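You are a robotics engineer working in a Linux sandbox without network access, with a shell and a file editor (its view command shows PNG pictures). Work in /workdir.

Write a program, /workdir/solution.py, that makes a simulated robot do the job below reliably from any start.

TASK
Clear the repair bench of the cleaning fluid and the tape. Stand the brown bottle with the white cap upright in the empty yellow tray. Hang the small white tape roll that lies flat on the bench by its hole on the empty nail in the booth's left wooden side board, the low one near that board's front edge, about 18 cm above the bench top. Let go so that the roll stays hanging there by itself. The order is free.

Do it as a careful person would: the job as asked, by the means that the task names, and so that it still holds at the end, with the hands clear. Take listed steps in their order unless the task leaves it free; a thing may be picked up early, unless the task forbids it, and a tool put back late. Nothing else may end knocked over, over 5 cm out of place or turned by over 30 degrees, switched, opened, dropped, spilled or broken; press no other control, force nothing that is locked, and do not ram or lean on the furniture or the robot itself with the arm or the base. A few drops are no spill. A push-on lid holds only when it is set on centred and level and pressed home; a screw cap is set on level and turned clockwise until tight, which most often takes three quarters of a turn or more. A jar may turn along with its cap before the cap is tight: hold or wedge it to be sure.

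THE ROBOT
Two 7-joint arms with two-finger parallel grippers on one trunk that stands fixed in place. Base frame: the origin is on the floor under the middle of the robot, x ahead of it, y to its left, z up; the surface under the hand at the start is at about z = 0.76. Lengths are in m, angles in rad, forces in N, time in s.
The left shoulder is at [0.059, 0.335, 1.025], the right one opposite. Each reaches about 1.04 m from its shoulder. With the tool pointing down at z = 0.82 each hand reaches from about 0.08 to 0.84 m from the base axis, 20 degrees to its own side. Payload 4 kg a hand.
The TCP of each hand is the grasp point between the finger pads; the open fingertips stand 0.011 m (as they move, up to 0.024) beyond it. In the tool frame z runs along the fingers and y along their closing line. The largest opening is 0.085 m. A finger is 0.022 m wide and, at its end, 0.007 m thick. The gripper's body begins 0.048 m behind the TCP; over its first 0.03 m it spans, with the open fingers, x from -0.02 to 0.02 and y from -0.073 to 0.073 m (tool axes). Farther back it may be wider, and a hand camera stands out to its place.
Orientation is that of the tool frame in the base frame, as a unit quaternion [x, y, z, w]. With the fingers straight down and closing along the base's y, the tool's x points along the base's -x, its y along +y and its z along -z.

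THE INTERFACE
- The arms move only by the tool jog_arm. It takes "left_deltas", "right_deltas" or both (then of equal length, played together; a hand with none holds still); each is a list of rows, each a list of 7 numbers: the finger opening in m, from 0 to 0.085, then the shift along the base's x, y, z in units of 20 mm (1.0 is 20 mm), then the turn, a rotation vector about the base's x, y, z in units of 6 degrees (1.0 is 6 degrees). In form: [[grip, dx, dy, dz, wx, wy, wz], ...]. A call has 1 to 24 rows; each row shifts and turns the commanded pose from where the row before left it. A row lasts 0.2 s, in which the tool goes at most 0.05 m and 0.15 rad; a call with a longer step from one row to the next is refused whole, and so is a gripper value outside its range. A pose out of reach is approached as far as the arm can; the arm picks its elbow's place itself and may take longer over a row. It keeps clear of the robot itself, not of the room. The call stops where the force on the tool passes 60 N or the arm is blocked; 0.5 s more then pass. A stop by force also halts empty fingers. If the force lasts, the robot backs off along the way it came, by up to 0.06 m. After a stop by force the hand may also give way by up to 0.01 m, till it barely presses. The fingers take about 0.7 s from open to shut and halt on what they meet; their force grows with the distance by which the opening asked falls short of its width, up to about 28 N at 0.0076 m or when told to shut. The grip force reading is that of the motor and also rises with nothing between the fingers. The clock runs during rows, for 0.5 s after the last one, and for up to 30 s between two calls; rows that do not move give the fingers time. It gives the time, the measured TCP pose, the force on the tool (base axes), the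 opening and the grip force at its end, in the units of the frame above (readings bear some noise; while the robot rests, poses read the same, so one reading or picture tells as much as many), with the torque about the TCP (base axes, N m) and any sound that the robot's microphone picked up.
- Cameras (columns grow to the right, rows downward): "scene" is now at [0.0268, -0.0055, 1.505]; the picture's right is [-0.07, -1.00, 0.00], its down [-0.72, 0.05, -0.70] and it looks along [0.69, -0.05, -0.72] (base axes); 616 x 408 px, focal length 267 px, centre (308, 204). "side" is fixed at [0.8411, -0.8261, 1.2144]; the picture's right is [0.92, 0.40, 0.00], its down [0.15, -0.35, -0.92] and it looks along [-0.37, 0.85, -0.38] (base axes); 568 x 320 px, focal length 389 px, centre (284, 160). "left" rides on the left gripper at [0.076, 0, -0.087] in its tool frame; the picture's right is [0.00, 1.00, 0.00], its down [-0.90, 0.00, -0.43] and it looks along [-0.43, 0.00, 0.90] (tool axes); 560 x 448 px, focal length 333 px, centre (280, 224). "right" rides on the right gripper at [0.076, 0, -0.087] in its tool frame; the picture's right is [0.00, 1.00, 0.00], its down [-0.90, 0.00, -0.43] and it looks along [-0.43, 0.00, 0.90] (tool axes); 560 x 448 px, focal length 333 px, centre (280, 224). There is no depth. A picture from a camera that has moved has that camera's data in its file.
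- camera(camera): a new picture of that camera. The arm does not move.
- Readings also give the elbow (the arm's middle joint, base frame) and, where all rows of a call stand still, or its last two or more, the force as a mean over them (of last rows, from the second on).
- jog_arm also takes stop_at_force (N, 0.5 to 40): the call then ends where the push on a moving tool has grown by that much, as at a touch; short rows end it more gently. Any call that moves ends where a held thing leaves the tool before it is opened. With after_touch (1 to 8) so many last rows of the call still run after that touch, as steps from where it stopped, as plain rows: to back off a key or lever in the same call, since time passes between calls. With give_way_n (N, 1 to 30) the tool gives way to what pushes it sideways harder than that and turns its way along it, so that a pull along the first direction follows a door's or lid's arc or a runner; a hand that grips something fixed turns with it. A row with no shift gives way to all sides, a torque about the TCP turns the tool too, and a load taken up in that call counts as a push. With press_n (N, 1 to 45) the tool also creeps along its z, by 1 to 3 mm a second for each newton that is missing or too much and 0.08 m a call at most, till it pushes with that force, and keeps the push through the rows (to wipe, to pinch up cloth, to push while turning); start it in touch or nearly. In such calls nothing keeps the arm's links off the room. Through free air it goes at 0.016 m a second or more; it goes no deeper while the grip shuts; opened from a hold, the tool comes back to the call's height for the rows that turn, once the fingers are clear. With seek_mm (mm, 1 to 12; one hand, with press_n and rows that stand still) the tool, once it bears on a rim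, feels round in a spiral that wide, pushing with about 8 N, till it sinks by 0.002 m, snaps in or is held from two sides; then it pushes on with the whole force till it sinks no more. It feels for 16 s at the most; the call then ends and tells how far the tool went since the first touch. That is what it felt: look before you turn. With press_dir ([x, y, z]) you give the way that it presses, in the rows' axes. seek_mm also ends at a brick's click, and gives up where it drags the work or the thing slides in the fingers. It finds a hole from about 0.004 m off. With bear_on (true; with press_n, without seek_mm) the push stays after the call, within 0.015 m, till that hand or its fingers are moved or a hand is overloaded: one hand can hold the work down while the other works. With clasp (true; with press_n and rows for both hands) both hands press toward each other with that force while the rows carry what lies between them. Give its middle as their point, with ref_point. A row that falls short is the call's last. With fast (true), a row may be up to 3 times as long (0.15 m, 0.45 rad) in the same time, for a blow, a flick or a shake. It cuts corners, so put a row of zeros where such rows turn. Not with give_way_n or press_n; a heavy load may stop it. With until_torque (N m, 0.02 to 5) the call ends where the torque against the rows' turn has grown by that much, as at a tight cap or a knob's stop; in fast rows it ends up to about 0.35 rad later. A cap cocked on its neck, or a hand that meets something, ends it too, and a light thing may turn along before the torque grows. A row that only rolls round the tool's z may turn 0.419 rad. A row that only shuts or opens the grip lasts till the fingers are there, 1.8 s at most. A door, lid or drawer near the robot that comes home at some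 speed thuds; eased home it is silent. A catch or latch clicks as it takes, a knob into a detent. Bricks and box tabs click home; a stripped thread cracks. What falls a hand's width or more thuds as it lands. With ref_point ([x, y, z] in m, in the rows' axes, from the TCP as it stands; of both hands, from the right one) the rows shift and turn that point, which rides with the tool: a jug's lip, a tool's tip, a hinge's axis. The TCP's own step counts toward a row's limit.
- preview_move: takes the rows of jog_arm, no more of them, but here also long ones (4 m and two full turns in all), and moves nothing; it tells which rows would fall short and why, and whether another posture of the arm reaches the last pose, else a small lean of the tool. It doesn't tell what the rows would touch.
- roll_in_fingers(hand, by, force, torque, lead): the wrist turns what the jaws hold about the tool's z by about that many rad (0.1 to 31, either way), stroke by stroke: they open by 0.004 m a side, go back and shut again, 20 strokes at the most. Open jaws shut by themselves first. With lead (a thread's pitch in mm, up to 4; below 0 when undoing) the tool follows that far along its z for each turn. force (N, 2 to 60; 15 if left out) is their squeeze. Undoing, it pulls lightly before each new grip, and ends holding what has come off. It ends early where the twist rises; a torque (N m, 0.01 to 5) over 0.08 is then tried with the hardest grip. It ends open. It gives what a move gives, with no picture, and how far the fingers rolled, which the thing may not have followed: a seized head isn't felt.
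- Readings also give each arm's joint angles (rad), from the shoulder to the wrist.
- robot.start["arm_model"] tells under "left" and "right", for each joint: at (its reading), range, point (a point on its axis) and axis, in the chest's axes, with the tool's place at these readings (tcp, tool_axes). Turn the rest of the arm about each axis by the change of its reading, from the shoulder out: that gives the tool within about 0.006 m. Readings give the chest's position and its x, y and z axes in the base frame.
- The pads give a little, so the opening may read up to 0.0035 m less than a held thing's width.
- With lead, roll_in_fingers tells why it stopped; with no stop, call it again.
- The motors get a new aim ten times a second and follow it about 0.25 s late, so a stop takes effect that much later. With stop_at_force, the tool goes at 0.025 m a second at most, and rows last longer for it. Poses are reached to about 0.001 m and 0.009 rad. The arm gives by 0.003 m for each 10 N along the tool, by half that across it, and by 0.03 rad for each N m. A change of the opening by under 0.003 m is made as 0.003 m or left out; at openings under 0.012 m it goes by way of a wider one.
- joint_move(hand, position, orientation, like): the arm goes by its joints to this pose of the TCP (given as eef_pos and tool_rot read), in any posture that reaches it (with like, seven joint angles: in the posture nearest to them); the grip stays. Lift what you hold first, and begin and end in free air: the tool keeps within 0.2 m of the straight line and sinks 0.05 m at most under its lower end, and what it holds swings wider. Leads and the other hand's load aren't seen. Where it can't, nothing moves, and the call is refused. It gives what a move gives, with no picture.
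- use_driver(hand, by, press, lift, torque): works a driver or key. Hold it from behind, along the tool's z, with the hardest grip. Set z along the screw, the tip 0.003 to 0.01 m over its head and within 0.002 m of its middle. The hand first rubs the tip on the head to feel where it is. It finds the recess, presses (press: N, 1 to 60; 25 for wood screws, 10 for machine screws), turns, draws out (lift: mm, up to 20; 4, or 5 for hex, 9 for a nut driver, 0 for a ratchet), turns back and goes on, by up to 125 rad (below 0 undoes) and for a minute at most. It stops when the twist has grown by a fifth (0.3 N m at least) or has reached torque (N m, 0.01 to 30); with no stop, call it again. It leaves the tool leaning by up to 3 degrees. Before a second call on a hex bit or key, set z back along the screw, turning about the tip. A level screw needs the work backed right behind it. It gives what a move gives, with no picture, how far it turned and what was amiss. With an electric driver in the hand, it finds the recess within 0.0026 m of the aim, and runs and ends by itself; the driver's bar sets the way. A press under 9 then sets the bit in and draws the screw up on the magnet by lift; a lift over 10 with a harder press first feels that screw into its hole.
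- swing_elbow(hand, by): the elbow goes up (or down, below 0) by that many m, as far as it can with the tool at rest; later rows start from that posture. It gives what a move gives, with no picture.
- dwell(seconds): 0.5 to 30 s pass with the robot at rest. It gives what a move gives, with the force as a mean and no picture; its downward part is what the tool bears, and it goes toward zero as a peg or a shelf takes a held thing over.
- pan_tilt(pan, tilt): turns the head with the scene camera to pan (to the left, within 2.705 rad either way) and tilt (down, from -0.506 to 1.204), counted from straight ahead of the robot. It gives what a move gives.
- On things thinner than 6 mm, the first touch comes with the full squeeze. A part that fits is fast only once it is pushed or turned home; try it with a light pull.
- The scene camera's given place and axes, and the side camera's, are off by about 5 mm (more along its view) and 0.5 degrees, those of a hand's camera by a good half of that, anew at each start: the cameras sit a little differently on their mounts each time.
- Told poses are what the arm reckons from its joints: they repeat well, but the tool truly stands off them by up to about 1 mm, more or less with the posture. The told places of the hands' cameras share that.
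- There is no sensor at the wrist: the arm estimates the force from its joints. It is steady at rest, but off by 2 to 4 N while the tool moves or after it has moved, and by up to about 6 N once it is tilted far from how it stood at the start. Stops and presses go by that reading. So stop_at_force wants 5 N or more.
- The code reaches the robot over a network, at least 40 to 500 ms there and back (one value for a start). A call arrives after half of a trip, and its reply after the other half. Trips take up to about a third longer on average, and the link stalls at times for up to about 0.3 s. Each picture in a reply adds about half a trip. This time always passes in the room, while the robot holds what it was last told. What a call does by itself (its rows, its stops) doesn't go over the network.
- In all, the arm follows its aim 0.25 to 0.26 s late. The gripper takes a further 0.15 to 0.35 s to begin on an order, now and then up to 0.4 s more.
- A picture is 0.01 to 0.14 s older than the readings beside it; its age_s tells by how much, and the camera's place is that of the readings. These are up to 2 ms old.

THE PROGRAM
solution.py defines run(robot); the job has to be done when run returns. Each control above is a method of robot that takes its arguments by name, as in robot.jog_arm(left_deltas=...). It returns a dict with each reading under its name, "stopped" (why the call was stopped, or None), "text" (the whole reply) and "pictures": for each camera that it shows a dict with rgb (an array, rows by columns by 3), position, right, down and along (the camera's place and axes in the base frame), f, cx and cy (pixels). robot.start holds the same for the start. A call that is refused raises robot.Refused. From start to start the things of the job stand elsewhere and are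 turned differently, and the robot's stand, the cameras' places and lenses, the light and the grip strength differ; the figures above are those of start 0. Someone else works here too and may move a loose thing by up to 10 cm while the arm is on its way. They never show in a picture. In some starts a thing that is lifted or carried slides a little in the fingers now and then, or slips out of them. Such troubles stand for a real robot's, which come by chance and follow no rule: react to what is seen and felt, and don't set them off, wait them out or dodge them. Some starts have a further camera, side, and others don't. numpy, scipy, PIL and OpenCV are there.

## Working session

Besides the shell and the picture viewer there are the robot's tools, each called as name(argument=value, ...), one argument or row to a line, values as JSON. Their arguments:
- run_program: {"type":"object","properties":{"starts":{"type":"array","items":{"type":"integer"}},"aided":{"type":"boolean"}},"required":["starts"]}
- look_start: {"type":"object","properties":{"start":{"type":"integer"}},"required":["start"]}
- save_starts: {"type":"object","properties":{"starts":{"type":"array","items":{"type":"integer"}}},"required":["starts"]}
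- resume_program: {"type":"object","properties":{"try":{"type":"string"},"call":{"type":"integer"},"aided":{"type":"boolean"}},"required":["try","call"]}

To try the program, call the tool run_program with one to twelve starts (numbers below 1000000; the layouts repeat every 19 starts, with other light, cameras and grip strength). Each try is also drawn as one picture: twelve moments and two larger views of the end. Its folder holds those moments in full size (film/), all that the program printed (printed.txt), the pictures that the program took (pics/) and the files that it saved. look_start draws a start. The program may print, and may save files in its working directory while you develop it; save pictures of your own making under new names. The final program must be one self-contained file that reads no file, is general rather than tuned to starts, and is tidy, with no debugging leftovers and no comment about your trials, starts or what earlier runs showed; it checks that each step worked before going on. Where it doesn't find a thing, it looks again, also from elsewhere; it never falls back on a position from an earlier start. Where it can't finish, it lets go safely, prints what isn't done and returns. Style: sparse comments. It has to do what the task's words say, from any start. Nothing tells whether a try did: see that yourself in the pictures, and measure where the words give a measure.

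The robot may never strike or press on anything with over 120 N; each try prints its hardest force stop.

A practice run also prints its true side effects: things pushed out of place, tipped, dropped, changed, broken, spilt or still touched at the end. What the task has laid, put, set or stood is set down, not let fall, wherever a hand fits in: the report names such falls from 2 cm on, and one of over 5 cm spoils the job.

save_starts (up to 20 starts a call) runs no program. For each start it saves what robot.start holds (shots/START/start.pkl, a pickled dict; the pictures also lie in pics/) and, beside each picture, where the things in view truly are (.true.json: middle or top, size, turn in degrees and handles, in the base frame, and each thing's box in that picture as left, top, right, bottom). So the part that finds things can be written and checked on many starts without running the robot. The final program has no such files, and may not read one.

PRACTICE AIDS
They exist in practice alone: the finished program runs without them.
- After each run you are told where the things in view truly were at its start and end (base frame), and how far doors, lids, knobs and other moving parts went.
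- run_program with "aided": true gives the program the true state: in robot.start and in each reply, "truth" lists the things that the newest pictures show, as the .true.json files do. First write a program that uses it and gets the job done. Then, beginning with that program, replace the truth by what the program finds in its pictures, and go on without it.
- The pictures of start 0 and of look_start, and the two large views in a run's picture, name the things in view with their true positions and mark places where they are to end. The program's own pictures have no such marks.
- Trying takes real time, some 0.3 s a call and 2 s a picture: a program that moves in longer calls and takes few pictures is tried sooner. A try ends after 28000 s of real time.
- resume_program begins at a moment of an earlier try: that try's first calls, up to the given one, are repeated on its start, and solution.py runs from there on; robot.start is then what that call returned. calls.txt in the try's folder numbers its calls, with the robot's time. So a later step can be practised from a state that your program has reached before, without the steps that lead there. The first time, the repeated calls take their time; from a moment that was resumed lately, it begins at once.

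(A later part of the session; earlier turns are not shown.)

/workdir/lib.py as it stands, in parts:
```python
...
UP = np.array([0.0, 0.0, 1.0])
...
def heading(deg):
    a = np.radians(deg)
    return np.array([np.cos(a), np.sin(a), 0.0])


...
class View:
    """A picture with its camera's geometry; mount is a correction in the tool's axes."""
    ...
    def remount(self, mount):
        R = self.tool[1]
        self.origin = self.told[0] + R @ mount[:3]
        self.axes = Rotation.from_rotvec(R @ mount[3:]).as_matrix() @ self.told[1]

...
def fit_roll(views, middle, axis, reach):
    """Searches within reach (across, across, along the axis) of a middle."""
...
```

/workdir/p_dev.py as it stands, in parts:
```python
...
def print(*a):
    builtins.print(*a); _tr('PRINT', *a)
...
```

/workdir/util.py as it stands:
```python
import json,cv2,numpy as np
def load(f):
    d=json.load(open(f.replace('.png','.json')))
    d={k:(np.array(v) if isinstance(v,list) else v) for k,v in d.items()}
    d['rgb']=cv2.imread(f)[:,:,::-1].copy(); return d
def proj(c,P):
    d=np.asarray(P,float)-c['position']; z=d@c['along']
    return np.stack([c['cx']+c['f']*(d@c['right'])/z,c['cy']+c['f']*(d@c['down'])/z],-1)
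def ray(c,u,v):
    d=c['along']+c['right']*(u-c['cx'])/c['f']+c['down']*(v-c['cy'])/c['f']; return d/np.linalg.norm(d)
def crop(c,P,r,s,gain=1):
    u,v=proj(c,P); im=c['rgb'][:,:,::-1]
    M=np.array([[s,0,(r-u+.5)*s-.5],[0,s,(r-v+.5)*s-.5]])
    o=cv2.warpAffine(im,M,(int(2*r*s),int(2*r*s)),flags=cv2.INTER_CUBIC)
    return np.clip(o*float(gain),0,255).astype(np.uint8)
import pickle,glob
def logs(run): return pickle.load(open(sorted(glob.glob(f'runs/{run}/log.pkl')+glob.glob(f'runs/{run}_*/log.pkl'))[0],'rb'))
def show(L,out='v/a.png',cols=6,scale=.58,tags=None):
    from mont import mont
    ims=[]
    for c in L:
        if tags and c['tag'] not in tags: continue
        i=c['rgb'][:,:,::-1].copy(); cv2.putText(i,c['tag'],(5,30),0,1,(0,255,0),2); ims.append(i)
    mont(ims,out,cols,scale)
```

```bash
cd /workdir && cat p_see.py
```

```text
def climb(score, x, steps, halvings=4):
    """Pattern search for the highest score."""
    x, steps = np.array(x, float), np.diag(np.array(steps, float))
    moves = np.vstack([steps, steps[0] + steps[1], steps[0] - steps[1]])
    best = score(x)
    for _ in range(halvings + 1):
        for _ in range(12):
            before = best
            for move in np.vstack([moves, -moves]):
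                value = score(x + move)
                if value > best + 1e-6:
                    x, best = x + move, value
            if best == before:
                break
        moves = moves / 2
    return x, best


def circle(axis, count=24):
    e = unit(np.cross(axis, [1.0, 0, 0] if abs(axis[0]) < 0.9 else UP))
    t = np.linspace(0, 2 * np.pi, count, endpoint=False)[:, None]
    return np.cos(t) * e + np.sin(t) * np.cross(axis, e)


def blobs(view, image, min_pixels):
    _, labels, stats, _ = cv2.connectedComponentsWithStats((image * view.clear > 0.5).astype(np.uint8))
    order = np.argsort(-stats[1:, 4])[:10] + 1
    return [np.argwhere(labels == k)[:, ::-1] for k in order if stats[k, 4] >= min_pixels]


def outline_match(view, parts, margin):
    """How well convex parts (points, colour, weight; far to near) show their colours, with the
    first part's colour absent around them; and the share of them that is in sight."""
    depth = (np.vstack([p for p, _, _ in parts]) - view.origin) @ view.axes[:, 2]
    if depth.min() < 0.02:
        return 0.0, 0.0
    hulls = [cv2.convexHull(view.project(p).astype(np.float32))[:, 0] for p, _, _ in parts]
    band, corners = int(np.ceil(margin * view.f / depth.mean())), np.vstack(hulls)
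    low = np.maximum(corners.min(0).astype(int) - band - 1, 0)
    high = np.minimum(corners.max(0).astype(int) + band + 2, view.clear.shape[::-1])
    if (high - low).min() < 2:
        return 0.0, 0.0
    box = np.s_[low[1]:high[1], low[0]:high[0]]
    labels, clear = np.zeros(view.clear[box].shape, np.uint8), view.clear[box] > 0
    shapes = [np.round((h - low) * 16).astype(np.int32) for h in hulls]
    cv2.polylines(labels, shapes, True, 99, 2 * band, shift=4)
    for k, shape in enumerate(shapes):
        cv2.fillConvexPoly(labels, shape, k + 1, shift=4)
    labels *= clear
    around = parts[0][1][box][labels == 99]
    score, seen = -around.sum() / (around.size + 1), 0.0
    for k, (_, colour, weight) in enumerate(parts):
        inside, area = colour[box][labels == k + 1], cv2.contourArea(hulls[k]) + 1
        score += weight * inside.sum() / (inside.size + 0.02 * area)
        seen += weight * min(1.0, inside.size / area)
    return float(score), seen


def agreement(matches):
    """The mean score of the views that have the thing in sight."""
    score, seen = np.array(matches).T
    weight = ramp(seen, 0.1, 0.4)
    return float(score @ weight / (weight.sum() + 0.1))


class Bottle:
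    def __init__(self, foot, axis=UP):
        self.foot, self.axis = np.array(foot, float), axis
        self.upright = axis[2] > 0.9

    def section(self, *profile):
        ring = circle(self.axis, 16)
        return np.vstack([self.foot + h * self.axis + r * ring for h, r in profile])

    def hull(self, grow=0.0):
        r = BOTTLE_R + grow
        return self.section((-grow, r), (0.088, r), (BOTTLE_H + grow, CAP_R + grow))

    def match(self, view):
        r, neck = BOTTLE_R - 0.0012, BOTTLE_H - CAP_H
        parts = [(self.section((0, r - 0.002), (0.014, r)), view.amber, 0.1),
                 (self.section((0.014, r), (0.060, r)), view.amber, 0.0),
                 (self.section((0.060, r), (0.078, r), (0.090, 0.019), (neck, 0.013)), view.amber, 0.6),
                 (self.section((neck, CAP_R), (BOTTLE_H, CAP_R)), view.white, 0.3)]
        level = (view.origin - self.foot) @ self.axis
        order = np.argsort(-np.abs(level - np.array([0.007, 0.037, 0.08, 0.109])))
        parts = [parts[k] for k in order]
        return outline_match(view, [(parts[0][0][:1], view.amber, 0.0)] + parts, 0.005)


def fit_bottle(views, start, halvings=4):
    """Slides (and, lying, turns) the bottle to where it fits the views best."""
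    middle = start.foot + start.axis * BOTTLE_H / 2

    def posed(x):
        axis = UP if start.upright else heading(bearing(start.axis) + x[2])
        return Bottle(middle + [x[0], x[1], 0] - axis * BOTTLE_H / 2, axis)

    steps = [0.008, 0.008] + ([] if start.upright else [10])
    x, score = climb(lambda x: agreement([posed(x).match(v) for v in views]), np.zeros(len(steps)), steps, halvings)
    return posed(x), score


def find_bottle(views, bench):
    seeds = []
    for view in views:
        for pixels in blobs(view, view.amber, 40):
            for rise, axes, along in ((0.075, [UP], 0.075), (0.05, [UP], 0.05),
                                      (BOTTLE_R, [heading(a) for a in range(0, 360, 30)], 0.075)):
                spot = view.on_plane(pixels.mean(0), UP * (bench + rise))
                if on_bench(spot):
                    seeds += [Bottle(spot - axis * along, axis) for axis in axes]
    seeds.sort(key=lambda b: -agreement([b.match(v) for v in views]))
    seeds = [b for b in seeds if b.upright][:4] + [b for b in seeds if not b.upright][:3]
    fits = [fit_bottle(views, b, 1) for b in seeds]
    if not fits:
        return None, 0.0
    return fit_bottle(views, max(fits, key=lambda f: f[1] + 0.05 * f[0].upright)[0])


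def on_bench(p):
    return 0.15 < p[0] < 1.1 and abs(p[1]) < 0.8


class Tray:
    def __init__(self, middle, turn):
        self.middle, self.turn = np.array(middle, float), turn
        self.axes = np.array([heading(turn), heading(turn + 90)])

    def room(self, point):
        """The distance from a point inside to the nearest wall."""
        return float((TRAY_HALF - TRAY_WALL - np.abs(self.axes @ (point - self.middle))).min())

    def match(self, view):
        signs = grid([-1, 1], [-1, 1]).reshape(-1, 2)
        points = [self.middle + h * UP + signs * (TRAY_HALF - inset) @ self.axes
                  for h, inset in ((0, 0.002), (TRAY_H, 0.0005))]
        return outline_match(view, [(np.vstack(points), view.yellow, 1.0)], 0.008)


def fit_tray(views, start, halvings=4):
    def posed(x):
        return Tray(start.middle + [x[0], x[1], 0], start.turn + x[2])

    x, score = climb(lambda x: agreement([posed(x).match(v) for v in views]), np.zeros(3), [0.008, 0.008, 8], halvings)
    return posed(x), score


def find_tray(views, bench):
    seeds = []
    for view in views:
        for pixels in blobs(view, view.yellow, 300):
            spots = view.on_plane(pixels, UP * (bench + TRAY_H / 2))[:, :2]
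            middle, size, _ = cv2.minAreaRect(spots.astype(np.float32))
            if on_bench(middle) and 0.05 < max(size) < 0.2:
                seeds += [Tray([*middle, bench], turn) for turn in range(0, 180, 20)]
    seeds.sort(key=lambda t: -agreement([t.match(v) for v in views]))
    fits = [fit_tray(views, t, 1) for t in seeds[:5]]
    if not fits:
        return None, 0.0
    return fit_tray(views, max(fits, key=lambda f: f[1])[0])


def ring_match(view, middles, axis):
    """For each of these middles of the roll: how clearly its near face shows as a pale ring."""
    middles = np.asarray(middles, float)
    side = np.sign((view.origin - middles) @ axis)[..., None]
    faces, spokes = (middles + side * axis * ROLL_H / 2)[..., None, :], circle(axis)
    wall, edge = (ROLL_R + HOLE_R) / 2, 0.0032
    inner, ring, outer = (view.sample(view.pale, faces + spokes * (wall + d)) for d in (-edge, 0, edge))
    clear_in, clear_out = (view.sample(view.clear, faces + spokes * (wall + d)) > 0.99 for d in (0, edge))
    total = (np.tanh((ring - inner) / 0.4) * clear_in + np.tanh((ring - outer) / 0.4) * clear_out).sum(-1)
    return total / np.maximum(clear_in.sum(-1) + clear_out.sum(-1), 1.2 * len(spokes))


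def fit_roll(views, middle, axis, reach):
    """Searches within reach (across, across, along the axis) of a middle."""
    across = circle(axis, 4)[:2]
    basis = np.vstack([across, axis])
    for span, step in ((np.array(reach), 0.001), (np.minimum(reach, 0.001), 0.00025)):
        options = middle + grid(*(np.arange(-s, s + 1e-6, step) for s in span)).reshape(-1, 3) @ basis
        scores = np.mean([ring_match(v, options, axis) for v in views], 0)
        middle = options[scores.argmax()]
    return middle, float(scores.max())


def find_flat_roll(view, bench, near=None, within=0.15):
    """The best place for a roll lying flat, and its score."""
    step, wall = 0.001, (ROLL_R + HOLE_R) / 2
    low, high = ([0.2, -0.7], [1.0, 0.5]) if near is None else (near[:2] - within, near[:2] + within)
    plane = grid(np.arange(low[0], high[0], step), np.arange(low[1], high[1], step), [bench + ROLL_H])[:, :, 0]
    pale, clear = view.sample(view.pale, plane), view.sample(view.clear, plane) > 0.99
    rough = np.zeros_like(pale)
    for spoke in circle(UP, 12):
        inner, ring, outer = (np.round(-spoke[:2] * r / step).astype(int) for r in (0.009, wall, 0.02))
        on = np.roll(pale, ring, (0, 1))
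        contrast = sum(np.tanh((on - np.roll(pale, d, (0, 1))) / 0.4) for d in (inner, outer))
        rough += contrast * np.roll(clear, outer, (0, 1)) * clear
    peaks = np.argwhere((rough == ndimage.maximum_filter(rough, 15)) & (rough > 4))
    peaks = sorted(map(tuple, peaks), key=lambda p: -rough[p])[:6]
    fits = [fit_roll([view], plane[p] - UP * ROLL_H / 2, UP, (0.002, 0.002, 0)) for p in peaks]
    return max(fits, key=lambda f: f[1], default=(None, 0.0))


def edge_match(view, feet):
    """For upright lines on these feet: wood on their right and none on their left."""
    right = unit(np.cross(feet - view.origin, UP))[..., None, :]
    line = feet[..., None, :] + np.linspace(0.03, 0.33, 16)[:, None] * UP
    clear = view.sample(view.clear, line) > 0.99
    contrast = sum(view.sample(view.wood, line + d * right) - view.sample(view.wood, line - d * right)
                   for d in (0.001, 0.003, 0.008)) / 3
    return (contrast * clear).sum(-1) / np.maximum(clear.sum(-1), 6)


def find_board(views, bench, near=None):
    """The foot of the left side board's front edge, and its score in the second-best view."""
    if near is None:
        foot, stages = np.array([0.65, 0.25, bench]), ((0.3, 0.004), (0.016, 0.001))
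    else:
        foot, stages = near, ((0.04, 0.002), (0.006, 0.0005))
    for span, step in stages:
        offsets = np.arange(-span, span + 1e-6, step)
        feet = foot + grid(offsets, offsets, [0.0]).reshape(-1, 3)
        scores = np.array([edge_match(v, feet) for v in views])
        best = np.maximum(scores, 0).sum(0).argmax()
        foot = feet[best]
    return foot, float(np.sort(scores[:, best])[-2])


def steel_specks(view, distance):
    """Small, dull spots that are greyer than all that lies around them."""
    size = int(0.011 * view.f / distance) | 1
    cool = cv2.GaussianBlur(view.cool, (0, 0), 0.0005 * view.f / distance)
    ground = np.maximum.reduce([cv2.morphologyEx(cool, cv2.MORPH_OPEN, np.ones(shape, np.uint8))
                                for shape in ((size, 1), (1, size))])
    glare = cv2.dilate(ramp(view.light, 0.75, 0.95), np.ones((size // 2, size // 2), np.uint8))
    return np.minimum(cool - ground, 0.3) * (1 - glare) * view.clear


def find_nail(views, corner):
    """The tip of the nail: a speck of steel that all views put well off the board's face."""
    step = 0.001
    space = corner + grid(np.arange(0.025, 0.16, step), -np.arange(-0.006, 0.045, step),
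                          NAIL_HEIGHT + np.arange(-0.025, 0.025, step))
    middle = corner + [0.08, -0.02, NAIL_HEIGHT]
    votes = [v.sample(steel_specks(v, np.linalg.norm(v.origin - middle)), space) for v in views]
    score = ndimage.gaussian_filter(np.exp(np.mean(np.log(np.array(votes) + 0.01), 0)) - 0.01, 0.8)
    peaks = np.argwhere((score == ndimage.maximum_filter(score, 9)) & (score > 0.02))
    peaks = [p for p in map(tuple, peaks) if 0.014 < corner[1] - space[p][1] < 0.04]
    if not peaks:
        return None, 0.0
    best = max(peaks, key=lambda p: score[p])
    close = (np.linalg.norm(space - space[best], axis=-1) < 0.006) * np.maximum(score - 0.7 * score[best], 0)
    return np.tensordot(close, space, 3) / close.sum(), float(score[best])
```

```bash
cd /workdir && ls runs/ && cat runs/005_start29/printed.txt | tail -30 && grep -n "locate_nail" runs/005_start29/trace.txt && sed -n '/> locate_nail/,$p' runs/005_start29/trace.txt | cut -c1-210 | head -150
```

```text
002_start0
003_start0
004_start1
004_start10
004_start11
004_start13
004_start17
004_start2
004_start4
004_start5
004_start7
004_start9
005_start19
005_start29
Trying again: something is in the way
Trying again: no nail is to be seen
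Trying again: the side board's edge is not where it seemed
Trying again: the arm fell short of its aim
Trying again: the arm fell short of its aim
The bottle stands in the tray.
Not done: the tape roll is not on the nail.
97:> locate_nail
188:> locate_nail
207:> locate_nail
223:> locate_nail
244:> locate_nail
> locate_nail
73 [ 0.5247 -0.2743  0.9959] 85/65 w0.07 q[-0.7  0.5 -0.8  1.6 -0.1  1.1 -1.7] F[1.0, 0.0, -0.9]   
76 [0.6476 0.1368 0.9799] 70/25 w0.0704 q[-0.1  1.1 -1.   1.5 -0.4  0.1 -1.7] F[5.1, -1.3, -0.8]   
77 [0.6468 0.1758 0.9808] 70/25 w0.07 q[-0.   1.1 -1.   1.4 -0.4  0.1 -1.7] F[4.4, -0.2, -2.5]   
  look 19
79 [0.6888 0.1846 1.0109] 85/45 w0.0704 q[ 0.3  1.1 -0.5  0.5 -0.2  1.1 -2.1] F[2.0, -0.1, -1.1]   
  look 20
80 [0.7688 0.1802 0.9806] 80/25 w0.0704 q[ 0.2  1.3 -0.8  0.6 -0.4  0.9 -1.8] F[3.0, -1.2, -0.7]   
  look 21
    calibrate ([-0.0009  0.002   0.0026  0.0004  0.0015 -0.001 ],(1367, 3))
    bench_height 0.759
    find_board ([0.618  0.3085 0.759 ],0.560)
    find_nail ([0.6931 0.2733 0.9349],0.155)
87 [0.708  0.2198 0.9676] 90/25 w0.0704 q[ 0.2  1.3 -0.8  0.6 -0.4  0.9 -1.7] F[3.4, 1.0, -1.8]   
  look 22
88 [0.6773 0.2198 0.9664] 75/25 w0.07 q[ 0.1  1.1 -0.8  1.1 -0.6  0.4 -1.6] F[4.1, 0.2, -2.5]   
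  look 23
90 [0.717  0.2256 0.9863] 75/45 w0.07 q[ 0.5  1.1 -0.2  0.4 -0.4  1.  -2.2] F[3.1, -0.1, -1.3]   
  look 24
    find_nail ([0.693  0.2751 0.9351],0.231)
> pick_roll
> plan
< plan (90,110)
91 [0.7173 0.2254 0.9877] 75/45 w0.06 q[ 0.5  1.1 -0.2  0.5 -0.4  1.  -2.2] F[2.4, -0.3, -1.8]   
93 [0.6985 0.1574 1.0571] 75/45 w0.06 q[ 0.4  0.9 -0.3  0.7 -0.4  1.  -2.2] F[1.6, -0.3, -1.7]   
94 [0.6977 0.1396 1.057 ] 75/45 w0.06 q[ 0.3  0.9 -0.3  0.8 -0.4  1.  -2.1] F[3.0, 0.1, -1.6]   
96 [0.4768 0.0578 0.9693] 90/110 w0.0604 q[ 0.9  0.9  0.1  0.7  0.2  1.8 -2.4] F[0.6, 0.0, 0.7]   
98 [0.4754 0.0589 0.9374] 90/110 w0.0604 q[ 0.9  0.9  0.1  0.8  0.1  1.7 -2.4] F[0.4, -0.1, 0.6]   
  look 25
    find_flat_roll ([0.4768 0.0498 0.766 ],0.982)
> plan
< plan (90,110)
99 [0.4759 0.0585 0.9373] 90/110 w0.0479 q[ 0.9  0.9  0.1  0.8  0.1  1.7 -2.4] F[0.2, -0.4, 0.2]   
101 [0.4769 0.0572 0.8675] 90/110 w0.0485 q[ 0.9  1.   0.1  0.9  0.2  1.5 -2.4] F[0.1, -0.4, 0.8]   
  look 26
    fit_roll ([0.4765 0.05   0.766 ],0.993)
102 [0.4761 0.0583 0.8319] 90/110 w0.0485 q[ 0.9  1.   0.1  1.   0.2  1.4 -2.5] F[0.3, -0.9, 0.7]   
  look 27
    fit_roll ([0.4763 0.0488 0.77  ],0.994)
103 [0.4765 0.0574 0.8113] 90/110 w0.0485 q[ 0.9  1.   0.1  1.   0.2  1.4 -2.5] F[-0.1, -0.6, 0.9]   
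  look 28
    fit_roll ([0.476  0.0485 0.77  ],0.992)
105 [0.4757 0.0564 0.791 ] 90/110 w0.0479 q[ 0.9  1.1  0.1  1.   0.2  1.3 -2.5] F[-0.5, -0.6, 0.1] feel  
  look 29
    fit_roll ([0.4763 0.0483 0.7697],0.994)
106 [0.4757 0.0563 0.7909] 90/110 w0.032 q[ 0.9  1.1  0.1  1.   0.2  1.3 -2.5] F[0.0, -0.5, 0.7]   
        true paper tape roll [0.475 0.05  0.818] 1 -90.0
108 [0.4757 0.0569 0.8414] 90/110 w0.032 q[ 0.9  1.   0.1  1.   0.2  1.4 -2.5] F[0.5, -0.5, -0.2]   
< pick_roll [ 0.0005 -0.      0.0226]
> hang_roll
        true paper tape roll [0.475 0.049 0.945] 1 -90.0
110 [0.4758 0.0559 0.9691] 90/110 w0.032 q[ 0.9  0.9  0.1  0.8  0.1  1.7 -2.4] F[0.4, 0.1, 0.5]   
        true paper tape roll [0.693 0.139 0.98 ] 89 -140.0
113 [0.6932 0.1148 0.987 ] 90/20 w0.032 q[ 0.   1.2 -0.7  0.9 -0.7  1.  -1.4] F[3.6, 0.1, -1.9]   
        true paper tape roll [0.693 0.233 0.947] 90 -124.0
115 [0.6936 0.2088 0.9539] 90/20 w0.032 q[ 0.2  1.3 -0.6  0.8 -0.8  0.9 -1.4] F[2.8, 0.0, -2.9]   
> roll_in_hand
  look 30
    fit_roll ([0.6946 0.2277 0.9448],0.740)
< roll_in_hand [ 0.0022 -0.001   0.0209]
        true paper tape roll [0.691 0.264 0.937] 89 -139.0
116 [0.6911 0.2395 0.9438] 90/20 w0.032 q[ 0.2  1.3 -0.6  0.7 -0.8  0.9 -1.5] F[2.7, 0.0, -1.0]   
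> roll_in_hand
  look 31
    fit_roll ([0.6922 0.2581 0.9348],0.799)
< roll_in_hand [ 0.002  -0.001   0.0205]
117 [0.6919 0.2394 0.9438] 90/20 w0.032 q[ 0.3  1.3 -0.6  0.7 -0.7  0.9 -1.5] F[3.5, -0.8, -1.9]   
        true paper tape roll [0.692 0.286 0.938] 90 168.0
121 [0.6931 0.2616 0.9442] 90/20 w0.032 q[ 0.3  1.3 -0.6  0.6 -0.7  0.9 -1.5] F[2.7, 0.0, -2.0] feel stopped in row 15 (right hand): the force on the tool changed by as much as 
122 [0.693  0.2616 0.944 ] 90/20 w0.032 q[ 0.3  1.3 -0.6  0.6 -0.7  0.9 -1.5] F[3.3, -0.1, -1.8] feel stopped in row 3 (right hand): the force on the tool changed by as much as  
PRINT Trying again: something is in the way
> recover
        true paper tape roll [0.692 0.286 0.945] 90 -179.0
123 [0.6924 0.2614 0.9514] 90/20 w0.032 q[ 0.3  1.3 -0.6  0.6 -0.7  0.9 -1.5] F[3.9, -0.1, -2.8]   
        true paper tape roll [0.691 0.246 0.946] 93 95.0
125 [0.6916 0.2219 0.9528] 90/20 w0.032 q[ 0.2  1.3 -0.6  0.7 -0.8  0.9 -1.4] F[3.9, -0.1, -2.0]   
> put_back
        true paper tape roll [0.692 0.151 0.98 ] 93 106.0
126 [0.6926 0.1269 0.986 ] 90/20 w0.032 q[ 0.   1.2 -0.6  0.9 -0.8  1.  -1.4] F[2.4, -1.1, -1.3]   
        true paper tape roll [0.475 0.05  0.945] 3 -104.0
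130 [0.4752 0.057  0.9692] 90/110 w0.0308 q[ 0.9  0.9  0.1  0.7  0.1  1.7 -2.4] F[1.3, -0.7, 1.0]   
        true paper tape roll [0.475 0.05  0.822] 4 -105.0
131 [0.4756 0.0563 0.8461] 90/110 w0.0308 q[ 0.9  1.   0.1  1.   0.1  1.5 -2.4] F[1.7, -0.4, 0.8]   
        true paper tape roll [0.475 0.05  0.779] 4 -105.0
132 [0.476  0.0564 0.8023] 90/110 w0.0308 q[ 0.9  1.   0.1  1.   0.1  1.4 -2.5] F[1.4, 0.0, -0.2]   
        true paper tape roll [0.475 0.051 0.768] 4 -105.0
135 [0.4761 0.0565 0.7918] 90/110 w0.0308 q[ 0.9  1.1  0.1  1.   0.1  1.3 -2.5] F[0.9, -0.6, 1.6] feel stopped in row 8 (right hand): the force on the tool changed by as much as  
136 [0.4761 0.0565 0.7918] 90/110 w0.052 q[ 0.9  1.1  0.1  1.   0.1  1.3 -2.5] F[1.1, -0.5, 1.0]   
139 [0.4758 0.0906 0.8859] 90/110 w0.052 q[ 0.9  1.   0.1  0.7  0.1  1.6 -2.4] F[-0.3, 0.0, 0.6]   
  look 32
    find_flat_roll ([0.477  0.0503 0.766 ],0.990)
> locate_nail
140 [0.476  0.0905 0.8862] 90/110 w0.07 q[ 0.9  1.   0.1  0.7  0.1  1.6 -2.4] F[0.1, -0.2, 0.9]   
142 [0.476  0.0906 0.9684] 90/110 w0.07 q[ 0.9  1.   0.1  0.5  0.1  1.9 -2.4] F[0.8, -0.1, 0.7]   
145 [0.6597 0.1393 0.9918] 70/25 w0.07 q[-0.1  1.  -0.9  1.4 -0.8  0.2 -1.4] F[3.6, -1.3, -2.3]   
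147 [0.6619 0.1862 0.9901] 70/25 w0.07 q[ 0.1  1.  -0.8  1.4 -0.8  0.2 -1.4] F[4.1, 0.0, -1.1]   
  look 33
150 [0.7228 0.1957 1.0231] 75/45 w0.07 q[ 0.4  1.1 -0.1  0.5 -0.5  1.1 -2.2] F[3.1, -0.3, -1.1]   
  look 34
152 [0.7912 0.1914 0.9901] 75/25 w0.07 q[ 0.3  1.2 -0.4  0.5 -0.7  0.9 -1.8] F[3.4, -1.4, -0.9]   
  look 35
    calibrate ([-0.0009  0.002   0.0025  0.0004  0.0017 -0.0009],(1343, 3))
    bench_height 0.759
    find_board ([0.638  0.3525 0.759 ],0.529)
    find_nail ([0.6682 0.3392 0.9237],0.060)
PRINT Trying again: no nail is to be seen
> recover
159 [0.791  0.1902 0.9904] 75/25 w0.076 q[ 0.3  1.2 -0.4  0.5 -0.7  0.9 -1.8] F[3.6, -1.0, -1.7]   
160 [0.7909 0.1905 0.9905] 75/25 w0.076 q[ 0.3  1.2 -0.4  0.5 -0.7  0.9 -1.8] F[3.5, -1.0, -1.5]   
  look 36
> locate_nail
161 [0.7913 0.1907 0.9903] 75/25 w0.07 q[ 0.3  1.2 -0.4  0.5 -0.7  0.9 -1.8] F[2.3, -0.3, -0.3]   
163 [0.6954 0.2207 1.0011] 70/25 w0.07 q[ 0.2  1.  -0.6  1.1 -0.8  0.4 -1.6] F[2.8, -1.3, -1.6]   
  look 37
165 [0.8083 0.1994 1.0311] 45/45 w0.07 q[ 0.6  1.2  0.7  0.  -0.9  1.1 -2.9] F[3.0, -1.2, -0.4]   
  look 38
167 [0.8628 0.2092 1.0016] 55/25 w0.07 q[ 0.5  1.2  0.2  0.4 -1.1  0.6 -2.1] F[3.7, -0.7, -1.2]   
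  look 39
    calibrate ([-0.0008  0.0021  0.0029  0.0005  0.0015 -0.0009],(1275, 3))
    bench_height 0.759
    find_board ([0.6325 0.322  0.7587],0.000)
PRINT Trying again: the side board's edge is not where it seemed
> recover
174 [0.8629 0.2092 1.0013] 55/25 w0.076 q[ 0.5  1.3  0.2  0.4 -1.1  0.6 -2.1] F[3.6, -0.5, -1.4]   
175 [0.8629 0.2092 1.0014] 55/25 w0.076 q[ 0.5  1.3  0.2  0.4 -1.1  0.6 -2.1] F[3.8, -0.7, -1.6]   
  look 40
> locate_nail
> search
176 [0.8633 0.2089 1.0008] 55/25 w0.0852 q[ 0.5  1.2  0.2  0.4 -1.1  0.6 -2.1] F[3.4, -1.0, -1.4]   
  look 41
178 [0.8114 0.1345 1.0443] 55/25 w0.0852 q[ 0.4  0.9 -0.   1.  -1.2  0.5 -1.7] F[4.0, 0.7, -1.1]   
180 [ 0.8111 -0.0195  1.0434] 55/26 w0.0852 q[ 0.1  0.8 -0.1  1.2 -1.3  0.7 -1.4] F[3.4, -0.3, -1.0]   
182 [ 0.6806 -0.1394  0.9703] 45/60 w0.0852 q[ 0.3  0.6  0.3  1.4 -0.7  0.8 -2.1] F[2.1, -0.1, 0.1]   
  look 42
    find_board ([0.778  0.378  0.7587],0.000)
185 [ 0.6605 -0.1007  0.9995] 85/45 w0.0852 q[ 0.   0.8 -0.   1.2 -0.8  1.2 -1.4] F[2.4, -0.7, -1.3]   
  look 43
    find_board ([0.886  0.52   0.7587],0.501)
< search [0.886  0.52   0.7587]
187 [ 0.6605 -0.1005  0.9998] 85/45 w0.07 q[ 0.   0.8 -0.   1.2 -0.8  1.2 -1.4] F[2.2, -0.6, -1.3]   
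191 [0.8684 0.248  1.0091] 48/26 w0.07 q[ 0.5  1.4  0.4  0.  -0.9  0.7 -2.7] F[3.7, -1.2, -0.8]   right hand out of reach, approached as far as the arm can: row 13 (row 13: joint 4 at its end (1 is at the shoul
192 [0.8687 0.2493 1.0093] 47/26 w0.07 q[ 0.6  1.4  0.4  0.  -0.9  0.7 -2.7] F[4.0, -0.3, -0.5]   right hand out of reach, approached as far as the arm can: row 1 (row 1: joint 4 at its end (1 is at the shoulde
PRINT Trying again: the arm fell short of its aim
> recover
194 [0.8686 0.2493 1.0091] 47/26 w0.076 q[ 0.6  1.4  0.4  0.  -0.9  0.7 -2.7] F[4.0, 0.1, -0.3]   
194 [0.8687 0.2493 1.0092] 47/26 w0.076 q[ 0.5  1.4  0.4  0.  -0.9  0.7 -2.7] F[3.7, -0.1, -0.5]   
  look 44
> locate_nail
196 [0.8686 0.2493 1.0093] 47/26 w0.07 q[ 0.5  1.4  0.4  0.  -0.9  0.7 -2.7] F[3.9, -0.2, -0.4]   
196 [0.8683 0.2504 1.0092] 47/26 w0.07 q[ 0.6  1.4  0.4  0.  -0.9  0.7 -2.7] F[4.0, -0.9, -0.9]   right hand out of reach, approached as far as the arm can: row 1 (row 1: joint 4 at its end (1 is at the shoulde
```

```bash
cd /workdir && cat runs/005_start19/trace.txt | sed -e 's/ q\[[^]]*\]//' | cut -c1-150
```

```text
        true solvent bottle [0.867 0.122 0.818] 0 -90.0
        true yellow parts tray [ 0.504 -0.308  0.763] None 128.0
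        true paper tape roll [0.475 0.    0.767] 0 -90.0
        true paper tape roll nail [0.691 0.235 0.936] None 0.0
5 [ 0.4796 -0.1003  1.0498] 360/75 w0.0853 F[1.5, -1.1, -0.3]   
  look 0
8 [ 0.5214 -0.1203  1.0508] 285/90 w0.0853 F[0.1, 0.3, 0.1]   
  look 1
12 [ 0.5994 -0.1499  1.0485] 190/85 w0.0853 F[0.4, -1.4, -0.4]   
  look 2
16 [ 0.5191 -0.1495  1.0498] 90/80 w0.0853 F[0.7, -0.7, -0.2]   
  look 3
18 [ 0.5596 -0.1198  1.0502] 55/55 w0.0853 F[0.2, -2.1, -0.3]   
  look 4
20 [ 0.66   -0.1004  1.0001] 85/45 w0.0853 F[0.5, -1.8, 1.6]   
  look 5
22 [ 0.6798 -0.1404  0.9706] 45/60 w0.0853 F[0.3, -2.0, 0.6]   
  look 6
    calibrate ([-0.0005 -0.0021  0.0055 -0.0017 -0.0018 -0.0033],(862, 3))
    bench_height 0.760
    find_board ([0.619  0.251  0.7603],0.759)
    find_bottle (Bottle([0.8702 0.1243 0.7603],up),0.705)
    find_tray (Tray([ 0.5052 -0.3076  0.7603],128),0.892)
    find_flat_roll ([ 0.4758 -0.0002  0.7673],0.969)
    find_flat_roll ([ 0.4763 -0.0005  0.7673],0.888)
    find_flat_roll ([0.4763 0.     0.7673],0.914)
    find_flat_roll ([ 0.476  -0.0005  0.7673],0.894)
    find_flat_roll ([ 0.4765 -0.0002  0.7673],0.976)
    find_flat_roll ([ 0.4768 -0.0002  0.7673],0.949)
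    find_flat_roll ([ 0.9758 -0.0675  0.7673],0.506)
> pick_bottle
> plan
< plan (40,45)
37 [ 0.6801 -0.1399  0.9706] 45/60 w0.076 F[0.2, -1.8, -0.1]   
39 [0.7858 0.0533 0.9705] 40/45 w0.0765 F[0.2, -1.6, 0.4]   
41 [0.7853 0.0535 0.9366] 40/45 w0.076 F[1.4, -1.3, 0.4]   
42 [0.7862 0.0533 0.9359] 40/45 w0.076 F[0.3, -0.2, 0.8]   
  look 7
    fit_bottle (Bottle([0.8687 0.1228 0.7603],up),0.755)
44 [0.812  0.0744 0.9011] 40/45 w0.0765 F[0.6, -1.8, 0.3]   
  look 8
    fit_bottle (Bottle([0.8692 0.1223 0.7603],up),0.773)
46 [0.8274 0.0884 0.8812] 40/45 w0.076 F[1.3, -1.8, 1.1]   
  look 9
    fit_bottle (Bottle([0.8692 0.1223 0.7603],up),0.756)
47 [0.842  0.099  0.8614] 40/45 w0.076 F[0.2, -2.2, 1.3]   
  look 10
    fit_bottle (Bottle([0.8687 0.1223 0.7603],up),0.747)
49 [0.8544 0.1093 0.8448] 40/45 w0.0765 F[1.2, -2.1, 1.3]   
  look 11
    fit_bottle (Bottle([0.8687 0.1223 0.7603],up),0.703)
50 [0.8647 0.1199 0.83  ] 40/45 w0.076 F[1.0, -2.7, 1.5]   
  look 12
    fit_bottle (Bottle([0.8672 0.1218 0.7603],up),0.565)
52 [0.8652 0.12   0.8307] 40/45 w0.0467 F[1.4, -2.5, 0.4]   
        true solvent bottle [0.867 0.121 0.873] 0 -90.0
54 [0.8645 0.1196 0.8857] 40/45 w0.0467 F[1.6, -2.0, -1.4]   
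        true solvent bottle [0.805 0.07  0.873] 0 -90.0
56 [0.8031 0.068  0.8857] 40/45 w0.0467 F[2.2, -1.2, -1.1]   
< pick_bottle ([ 0.0468 -0.      0.0527],45)
> set_bottle_in_tray
> plan
< plan (45,45)
        true solvent bottle [ 0.605 -0.183  0.871] 2 -91.0
61 [ 0.6034 -0.1846  0.8857] 43/45 w0.046 F[1.8, -1.2, -0.7]   
        true solvent bottle [ 0.505 -0.309  0.872] 2 -90.0
64 [ 0.5031 -0.3113  0.8863] 44/45 w0.046 F[1.7, -1.0, -0.5]   
  look 13
    fit_tray (Tray([ 0.5032 -0.3096  0.7603],128),0.843)
        true solvent bottle [ 0.502 -0.31   0.844] 1 -89.0
65 [ 0.5004 -0.3123  0.8581] 45/45 w0.046 F[1.0, -1.5, 0.2]   
  look 14
    fit_tray (Tray([ 0.5037 -0.3096  0.7603],126),0.787)
        true solvent bottle [ 0.503 -0.31   0.829] 2 -89.0
67 [ 0.5009 -0.3123  0.8428] 45/45 w0.046 F[0.3, -2.6, 0.7]   
  look 15
    fit_tray (Tray([ 0.5042 -0.3086  0.7603],127),0.802)
        true solvent bottle [ 0.503 -0.311  0.822] 1 -89.0
70 [ 0.5013 -0.3127  0.8369] 45/45 w0.046 F[0.2, -2.5, 2.9] feel stopped in row 9 (right hand): the force on the tool changed by as much as  
  look 16
    fit_tray (Tray([ 0.5037 -0.3081  0.7603],128),0.807)
71 [ 0.5013 -0.3127  0.8368] 45/45 w0.0765 F[0.2, -2.2, 2.2]   
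74 [ 0.4518 -0.3633  0.9076] 45/45 w0.0765 F[1.4, -2.2, -0.2]   
> bottle_stands_in_tray
> plan
< plan (45,65)
75 [ 0.4514 -0.3626  0.9708] 45/45 w0.0765 F[0.7, -2.2, 0.0]   
76 [ 0.4567 -0.3583  0.9979] 45/65 w0.0765 F[0.0, -0.8, -0.1]   
  look 17
> plan
< plan (85,65)
78 [ 0.4987 -0.377   0.9989] 85/65 w0.0765 F[-0.3, -1.7, -0.1]   
  look 18
    fit_bottle (Bottle([ 0.5058 -0.3084  0.7633],up),0.752)
    fit_tray (Tray([ 0.5042 -0.3086  0.7603],128),0.873)
< bottle_stands_in_tray True
> locate_nail
80 [ 0.4982 -0.3772  0.999 ] 85/65 w0.0705 F[-0.1, -1.7, 0.0]   
84 [0.6472 0.0808 0.982 ] 70/25 w0.0705 F[0.9, -3.3, 1.8]   
85 [0.6469 0.1197 0.9819] 70/25 w0.0705 F[0.6, -2.7, 1.6]   
  look 19
87 [0.688  0.1305 1.0125] 85/45 w0.0705 F[1.5, -2.4, 0.0]   
  look 20
89 [0.769  0.1257 0.9826] 80/25 w0.0705 F[0.6, -2.4, 0.5]   
  look 21
    calibrate ([-0.0007 -0.0022  0.0053 -0.002  -0.0014 -0.0038],(967, 3))
    bench_height 0.760
    find_board ([0.618  0.2565 0.7604],0.587)
    find_nail ([0.6925 0.2224 0.9352],0.223)
96 [0.7074 0.1683 0.9687] 90/25 w0.0705 F[1.5, -3.2, 1.1]   
  look 22
98 [0.6759 0.1697 0.9664] 75/25 w0.0705 F[1.4, -2.5, 2.2]   
  look 23
99 [0.6972 0.1772 0.9876] 85/45 w0.0705 F[0.7, -1.4, 1.2]   
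  look 24
    find_nail ([0.6926 0.2231 0.9351],0.256)
> pick_roll
> plan
< plan (90,110)
101 [0.6974 0.1776 0.988 ] 85/45 w0.0605 F[0.7, -1.4, 1.1]   
102 [0.691  0.1065 1.0564] 85/45 w0.0605 F[1.6, -2.1, 0.0]   
103 [0.6904 0.0867 1.0572] 85/45 w0.0605 F[0.3, -1.8, 1.2]   
106 [0.4781 0.0063 0.9725] 90/110 w0.0605 F[1.0, 0.4, 0.0]   
107 [0.4752 0.0087 0.969 ] 90/110 w0.0605 F[1.0, 0.0, -0.3]   
108 [0.4769 0.0087 0.9388] 90/110 w0.0605 F[0.3, -0.3, -0.8]   
  look 25
    find_flat_roll ([ 0.4758 -0.0002  0.7674],0.990)
> plan
< plan (90,110)
110 [0.4766 0.0087 0.9388] 90/110 w0.0485 F[0.3, -0.3, -1.0]   
112 [0.4758 0.0068 0.8689] 90/110 w0.0485 F[0.3, 0.7, -0.1]   
  look 26
    fit_roll ([ 0.4758 -0.0007  0.7674],0.994)
        true paper tape roll [0.504 0.026 0.767] 1 -87.0
113 [0.4759 0.0075 0.8331] 90/110 w0.0485 F[0.7, 0.1, -0.2]   
        true paper tape roll [0.516 0.038 0.767] 0 -88.0
  look 27
    fit_roll ([ 0.48   -0.005   0.7724],0.048)
115 [0.4759 0.008  0.9385] 90/110 w0.0485 F[0.7, -0.3, -1.0]   
  look 28
    find_flat_roll ([0.5155 0.037  0.7674],0.822)
> pick_roll
> plan
< plan (90,110)
117 [0.4763 0.0079 0.9383] 90/110 w0.0605 F[0.6, 0.8, 0.1]   
118 [0.4761 0.008  0.971 ] 90/110 w0.0605 F[0.7, 0.5, -1.7]   
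120 [0.5151 0.0444 0.9699] 90/110 w0.0605 F[-0.3, 0.0, -0.1]   
120 [0.5157 0.0458 0.9392] 90/110 w0.0605 F[0.1, 0.1, -0.8]   
  look 29
    find_flat_roll ([0.5168 0.037  0.7674],0.990)
> plan
< plan (80,110)
122 [0.5157 0.0462 0.97  ] 90/110 w0.0605 F[0.4, 0.5, -1.8]   
123 [0.5177 0.0448 0.9698] 80/110 w0.0605 F[0.1, 0.3, -0.7]   
124 [0.5181 0.0448 0.9397] 80/110 w0.0607 F[1.3, 0.5, -0.8]   
125 [0.518  0.0447 0.939 ] 80/110 w0.0485 F[1.2, 0.4, -0.9]   
127 [0.5187 0.0453 0.8678] 80/110 w0.0485 F[0.6, 0.0, 1.5]   
  look 30
    fit_roll ([0.5168 0.037  0.7674],0.995)
129 [0.5177 0.0452 0.8347] 80/110 w0.0485 F[0.7, 0.5, -0.6]   
  look 31
    fit_roll ([0.5165 0.036  0.7701],0.995)
130 [0.5185 0.0439 0.8108] 80/110 w0.0485 F[0.0, 0.8, 0.0]   
  look 32
    fit_roll ([0.5163 0.0358 0.7689],0.990)
132 [0.5174 0.044  0.7899] 80/110 w0.0485 F[0.0, 0.2, 0.7] feel  
  look 33
    fit_roll ([0.5163 0.0355 0.7694],0.994)
134 [0.5174 0.044  0.7899] 80/110 w0.0312 F[0.1, 0.2, 0.7]   
        true paper tape roll [0.516 0.038 0.817] 0 -88.0
136 [0.5172 0.0439 0.84  ] 80/110 w0.0312 F[-1.2, 0.5, -1.7]   
< pick_roll [ 0.001  -0.      0.0222]
> hang_roll
        true paper tape roll [0.516 0.037 0.947] 0 -88.0
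138 [0.5172 0.0436 0.9694] 80/110 w0.0312 F[0.8, 0.7, -2.6]   
        true paper tape roll [0.693 0.087 0.983] 90 1.0
141 [0.6932 0.0638 0.9891] 90/20 w0.0312 F[-0.2, -1.7, 0.3]   
        true paper tape roll [0.693 0.179 0.946] 91 2.0
143 [0.6929 0.1573 0.953 ] 90/20 w0.0312 F[0.3, -3.0, 0.5]   
> roll_in_hand
  look 34
    fit_roll ([0.695  0.1821 0.9465],0.691)
< roll_in_hand [-0.0024 -0.002   0.0255]
        true paper tape roll [0.69  0.203 0.935] 91 2.0
145 [0.6899 0.1815 0.9417] 90/20 w0.0312 F[1.2, -2.6, 0.7]   
> roll_in_hand
  look 35
    fit_roll ([0.6919 0.2068 0.9361],0.721)
< roll_in_hand [-0.0035 -0.002   0.0257]
        true paper tape roll [0.691 0.202 0.934] 91 3.0
146 [0.6909 0.1803 0.9406] 90/20 w0.0312 F[1.2, -0.6, 0.6]   
        true paper tape roll [0.691 0.236 0.934] 91 2.0
150 [0.6914 0.2139 0.9409] 90/20 w0.0312 F[-0.2, -3.4, 1.0] feel stopped in row 19 (right hand): the force on the tool changed by as much as 
151 [0.6902 0.213  0.9411] 90/20 w0.0312 F[1.5, -1.7, 0.6]   
        true paper tape roll [0.691 0.235 0.923] 91 4.0
154 [0.6908 0.2133 0.9301] 90/20 w0.0312 F[1.3, -2.6, 2.9] feel stopped in row 13 (right hand): the force on the tool changed by as much as 
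156 [0.6907 0.2132 0.93  ] 90/20 w0.0445 F[1.7, -1.6, 1.9]   
158 [0.6906 0.147  0.9544] 90/20 w0.0445 F[1.6, -1.3, 0.9]   
> roll_hangs
159 [0.6924 0.154  0.9669] 90/25 w0.0445 F[1.2, -1.8, 1.2]   
  look 36
161 [0.6707 0.1571 0.9766] 70/25 w0.0445 F[1.1, -2.7, 0.7]   
  look 37
    fit_roll ([0.6918 0.2331 0.9241],0.960)
< roll_hangs True
> bottle_stands_in_tray
> plan
< plan (45,65)
162 [0.6396 0.073  1.0202] 70/25 w0.0445 F[1.5, -2.8, 1.0]   
166 [ 0.4573 -0.3575  0.9974] 45/65 w0.0445 F[2.4, -1.4, -0.3]   
  look 38
> plan
< plan (85,65)
168 [ 0.5001 -0.3754  0.9985] 85/65 w0.0445 F[-0.9, -0.8, 0.3]   
  look 39
    fit_bottle (Bottle([ 0.5058 -0.3084  0.7633],up),0.756)
    fit_tray (Tray([ 0.5042 -0.3086  0.7603],128),0.874)
< bottle_stands_in_tray True
170 [ 0.5005 -0.1397  1.0603] 90/80 w0.0445 F[0.6, -1.3, -0.7]   
PRINT The bottle stands in the tray.
PRINT The tape roll hangs on the nail.
```

```bash
cd /workdir && python -c "
from util import *
L=logs('005_start29')
show(L,tags=[str(i) for i in (19,20,21,22,23,24,30,31,33,34,35,37)],cols=4,scale=.7)
"
```

```text
(no output)
```

View /workdir/v/a.png

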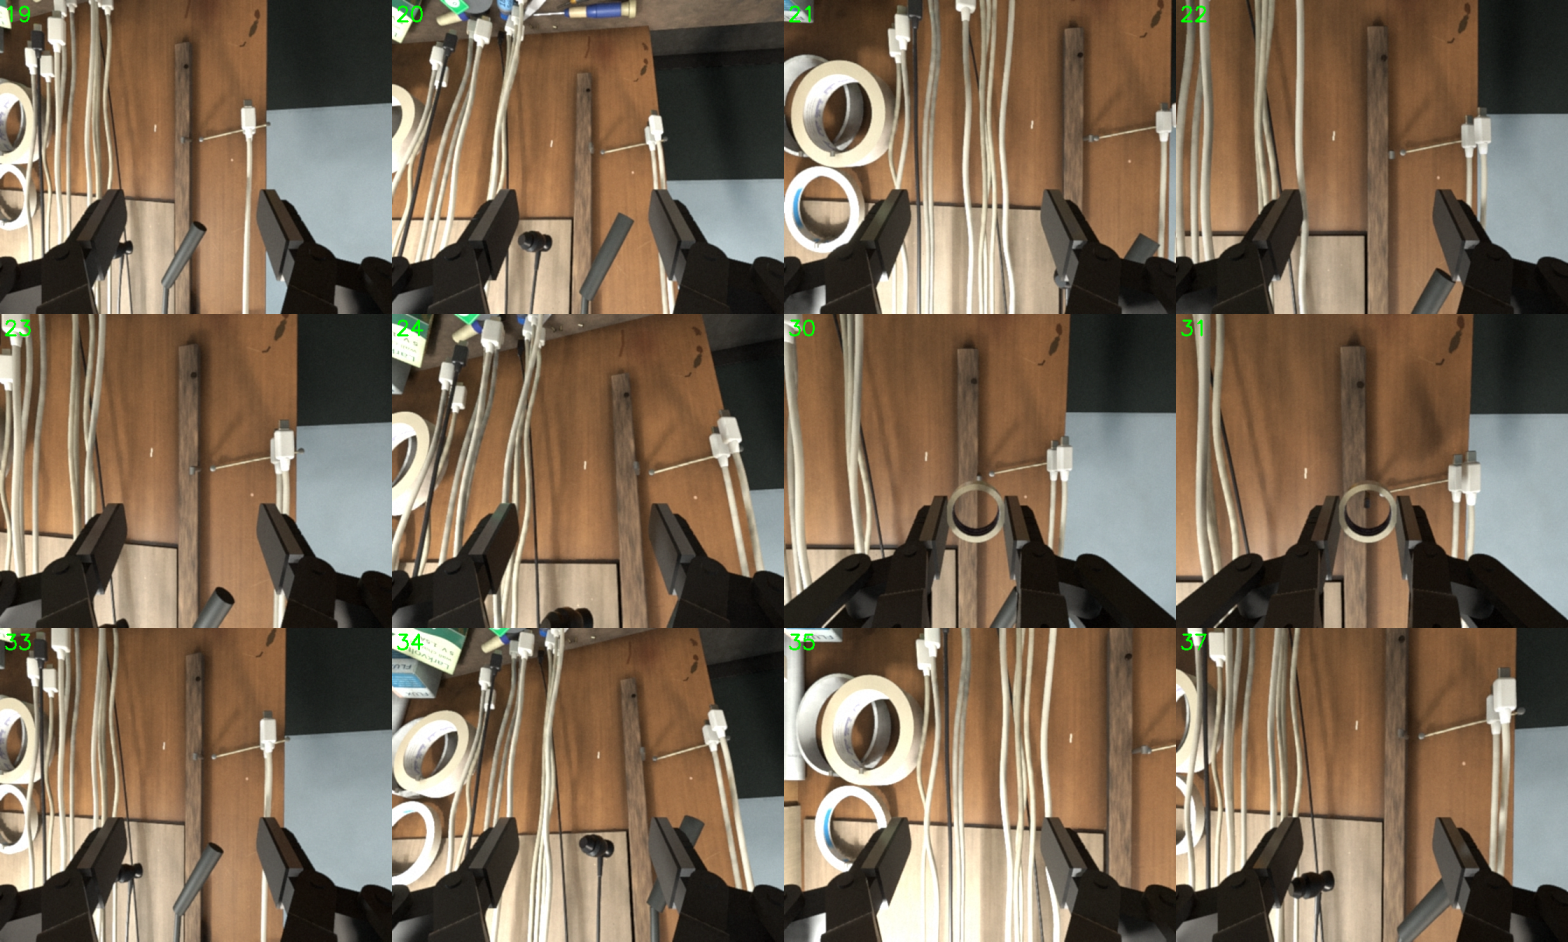

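```bash
cd /workdir && head -32 runs/005_start29/trace.txt | grep -v "^[0-9]" | cut -c1-120; cat > t2.py <<'E'
from lib import *
import lib
from util import logs
np.set_printoptions(precision=4,suppress=True)
def V(c):
    v=View(c,c['pose'],c['width']); v.remount(c['mount']); return v
for run,tags,ht in (('005_start19',(30,31,32,33),(34,35)),('005_start29',(26,27,28,29),(30,31))):
    L=logs(run)
    for hr in (0.0125,0.013,0.0135):
        lib.HOLE_R=hr
        out=[]
        for t in tags:
            c=L[t]; p=c['truth']['paper tape roll']['p']
            m,s=fit_roll([V(c)],p,UP,(0.004,0.004,0.006)); out.append(f'{np.round((m-p)*1e3,1)} {s:.2f}')
        for t in ht:
            c=L[t]; p=c['truth']['paper tape roll']['p']
            m,s=fit_roll([V(c)],p,heading(90),(0.004,0.004,0.008)); out.append(f'H{np.round((m-p)*1e3,1)} {s:.2f}')
        print(run,hr,*out)
print(L[30]['truth']['paper tape roll'],L[30]['truth']['paper tape roll nail'])
E
python t2.py
```

```text
        true solvent bottle [0.867 0.172 0.818] 0 -90.0
        true yellow parts tray [ 0.529 -0.207  0.763] None -64.0
        true paper tape roll [0.475 0.05  0.767] 0 -90.0
        true paper tape roll nail [0.691 0.285 0.936] None 0.0
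  look 0
  look 1
  look 2
  look 3
  look 4
  look 5
  look 6
    calibrate ([-0.0009  0.002   0.0029  0.0005  0.002  -0.001 ],(1238, 3))
    bench_height 0.759
    find_board ([0.619  0.306  0.7586],0.581)
    find_bottle (Bottle([0.8697 0.1744 0.7586],up),0.705)
    find_tray (Tray([ 0.5304 -0.2065  0.7586],116),0.880)
    find_flat_roll ([0.4758 0.0508 0.7656],0.957)
    find_flat_roll ([ 0.7835 -0.025   0.7656],0.300)
    find_flat_roll ([0.4763 0.0503 0.7656],0.885)
    find_flat_roll ([0.476  0.0498 0.7656],0.820)
    find_flat_roll ([0.476  0.05   0.7656],0.925)
    find_flat_roll ([0.4763 0.051  0.7656],0.885)
    find_flat_roll ([ 0.9765 -0.018   0.7656],0.350)
> pick_bottle
> plan
005_start19 0.0125 [ 0.8 -0.8  5. ] 1.00 [ 0.5 -1.   3. ] 1.00 [ 0.2 -1.3  1.8] 0.99 [ 0.2 -1.5  2.5] 0.99 H[-0.2  4.   0.8] 0.72 H[1.8 4.  1.2] 0.72
005_start19 0.013 [0.8 0.  0.5] 1.00 [ 0.5 -0.3  0. ] 1.00 [ 0.2 -0.8  0. ] 0.99 [ 0.5 -1.   0.5] 0.99 H[0.  8.8 2.2] 0.70 H[1.8 6.  1.8] 0.72
005_start19 0.0135 [ 0.8  0.8 -4. ] 1.00 [ 0.8  0.  -1.5] 1.00 [ 0.2 -0.3 -2. ] 0.99 [ 0.5 -0.3 -2. ] 0.99 H[2.  7.5 1.8] 0.68 H[2.  5.5 2. ] 0.69
005_start29 0.0125 [ 1.5 -1.   4.5] 0.99 [ 1.2 -1.3  3. ] 0.99 [ 1.  -1.5  3. ] 0.99 [ 1.2 -1.8  3. ] 0.99 H[ 1.  -1.5 -1.2] 0.78 H[1.8 6.  1.2] 0.84
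005_start29 0.013 [ 1.5 -0.3 -0.2] 0.99 [ 1.5 -0.8  1. ] 0.99 [ 1.  -1.   1.2] 0.99 [ 1.5 -1.   0.2] 0.99 H[1.2 2.  0. ] 0.78 H[ 1.  0. -1.] 0.83
005_start29 0.0135 [ 1.5  0.3 -3. ] 0.99 [ 1.5 -0.3 -2. ] 0.99 [ 1.  -0.3 -1.8] 0.99 [ 1.5 -0.3 -2. ] 0.99 H[1.2 3.8 0.5] 0.78 H[ 1.2  3.  -0.2] 0.83
{'name': 'paper tape roll', 'centre': [0.693, 0.234, 0.947], 'size': [0.032, 0.032, 0.014], 'yaw': -123.0, 'tilt': 90, 'foot_top_z': [0.931, 0.963], 'p': array([0.693, 0.234, 0.947])} {'name': 'paper tape roll nail', 'top': [0.691, 0.285, 0.936], 'size': [0.008, 0.022], 'yaw': 0.0, 'p': array([0.691, 0.285, 0.936])}
```

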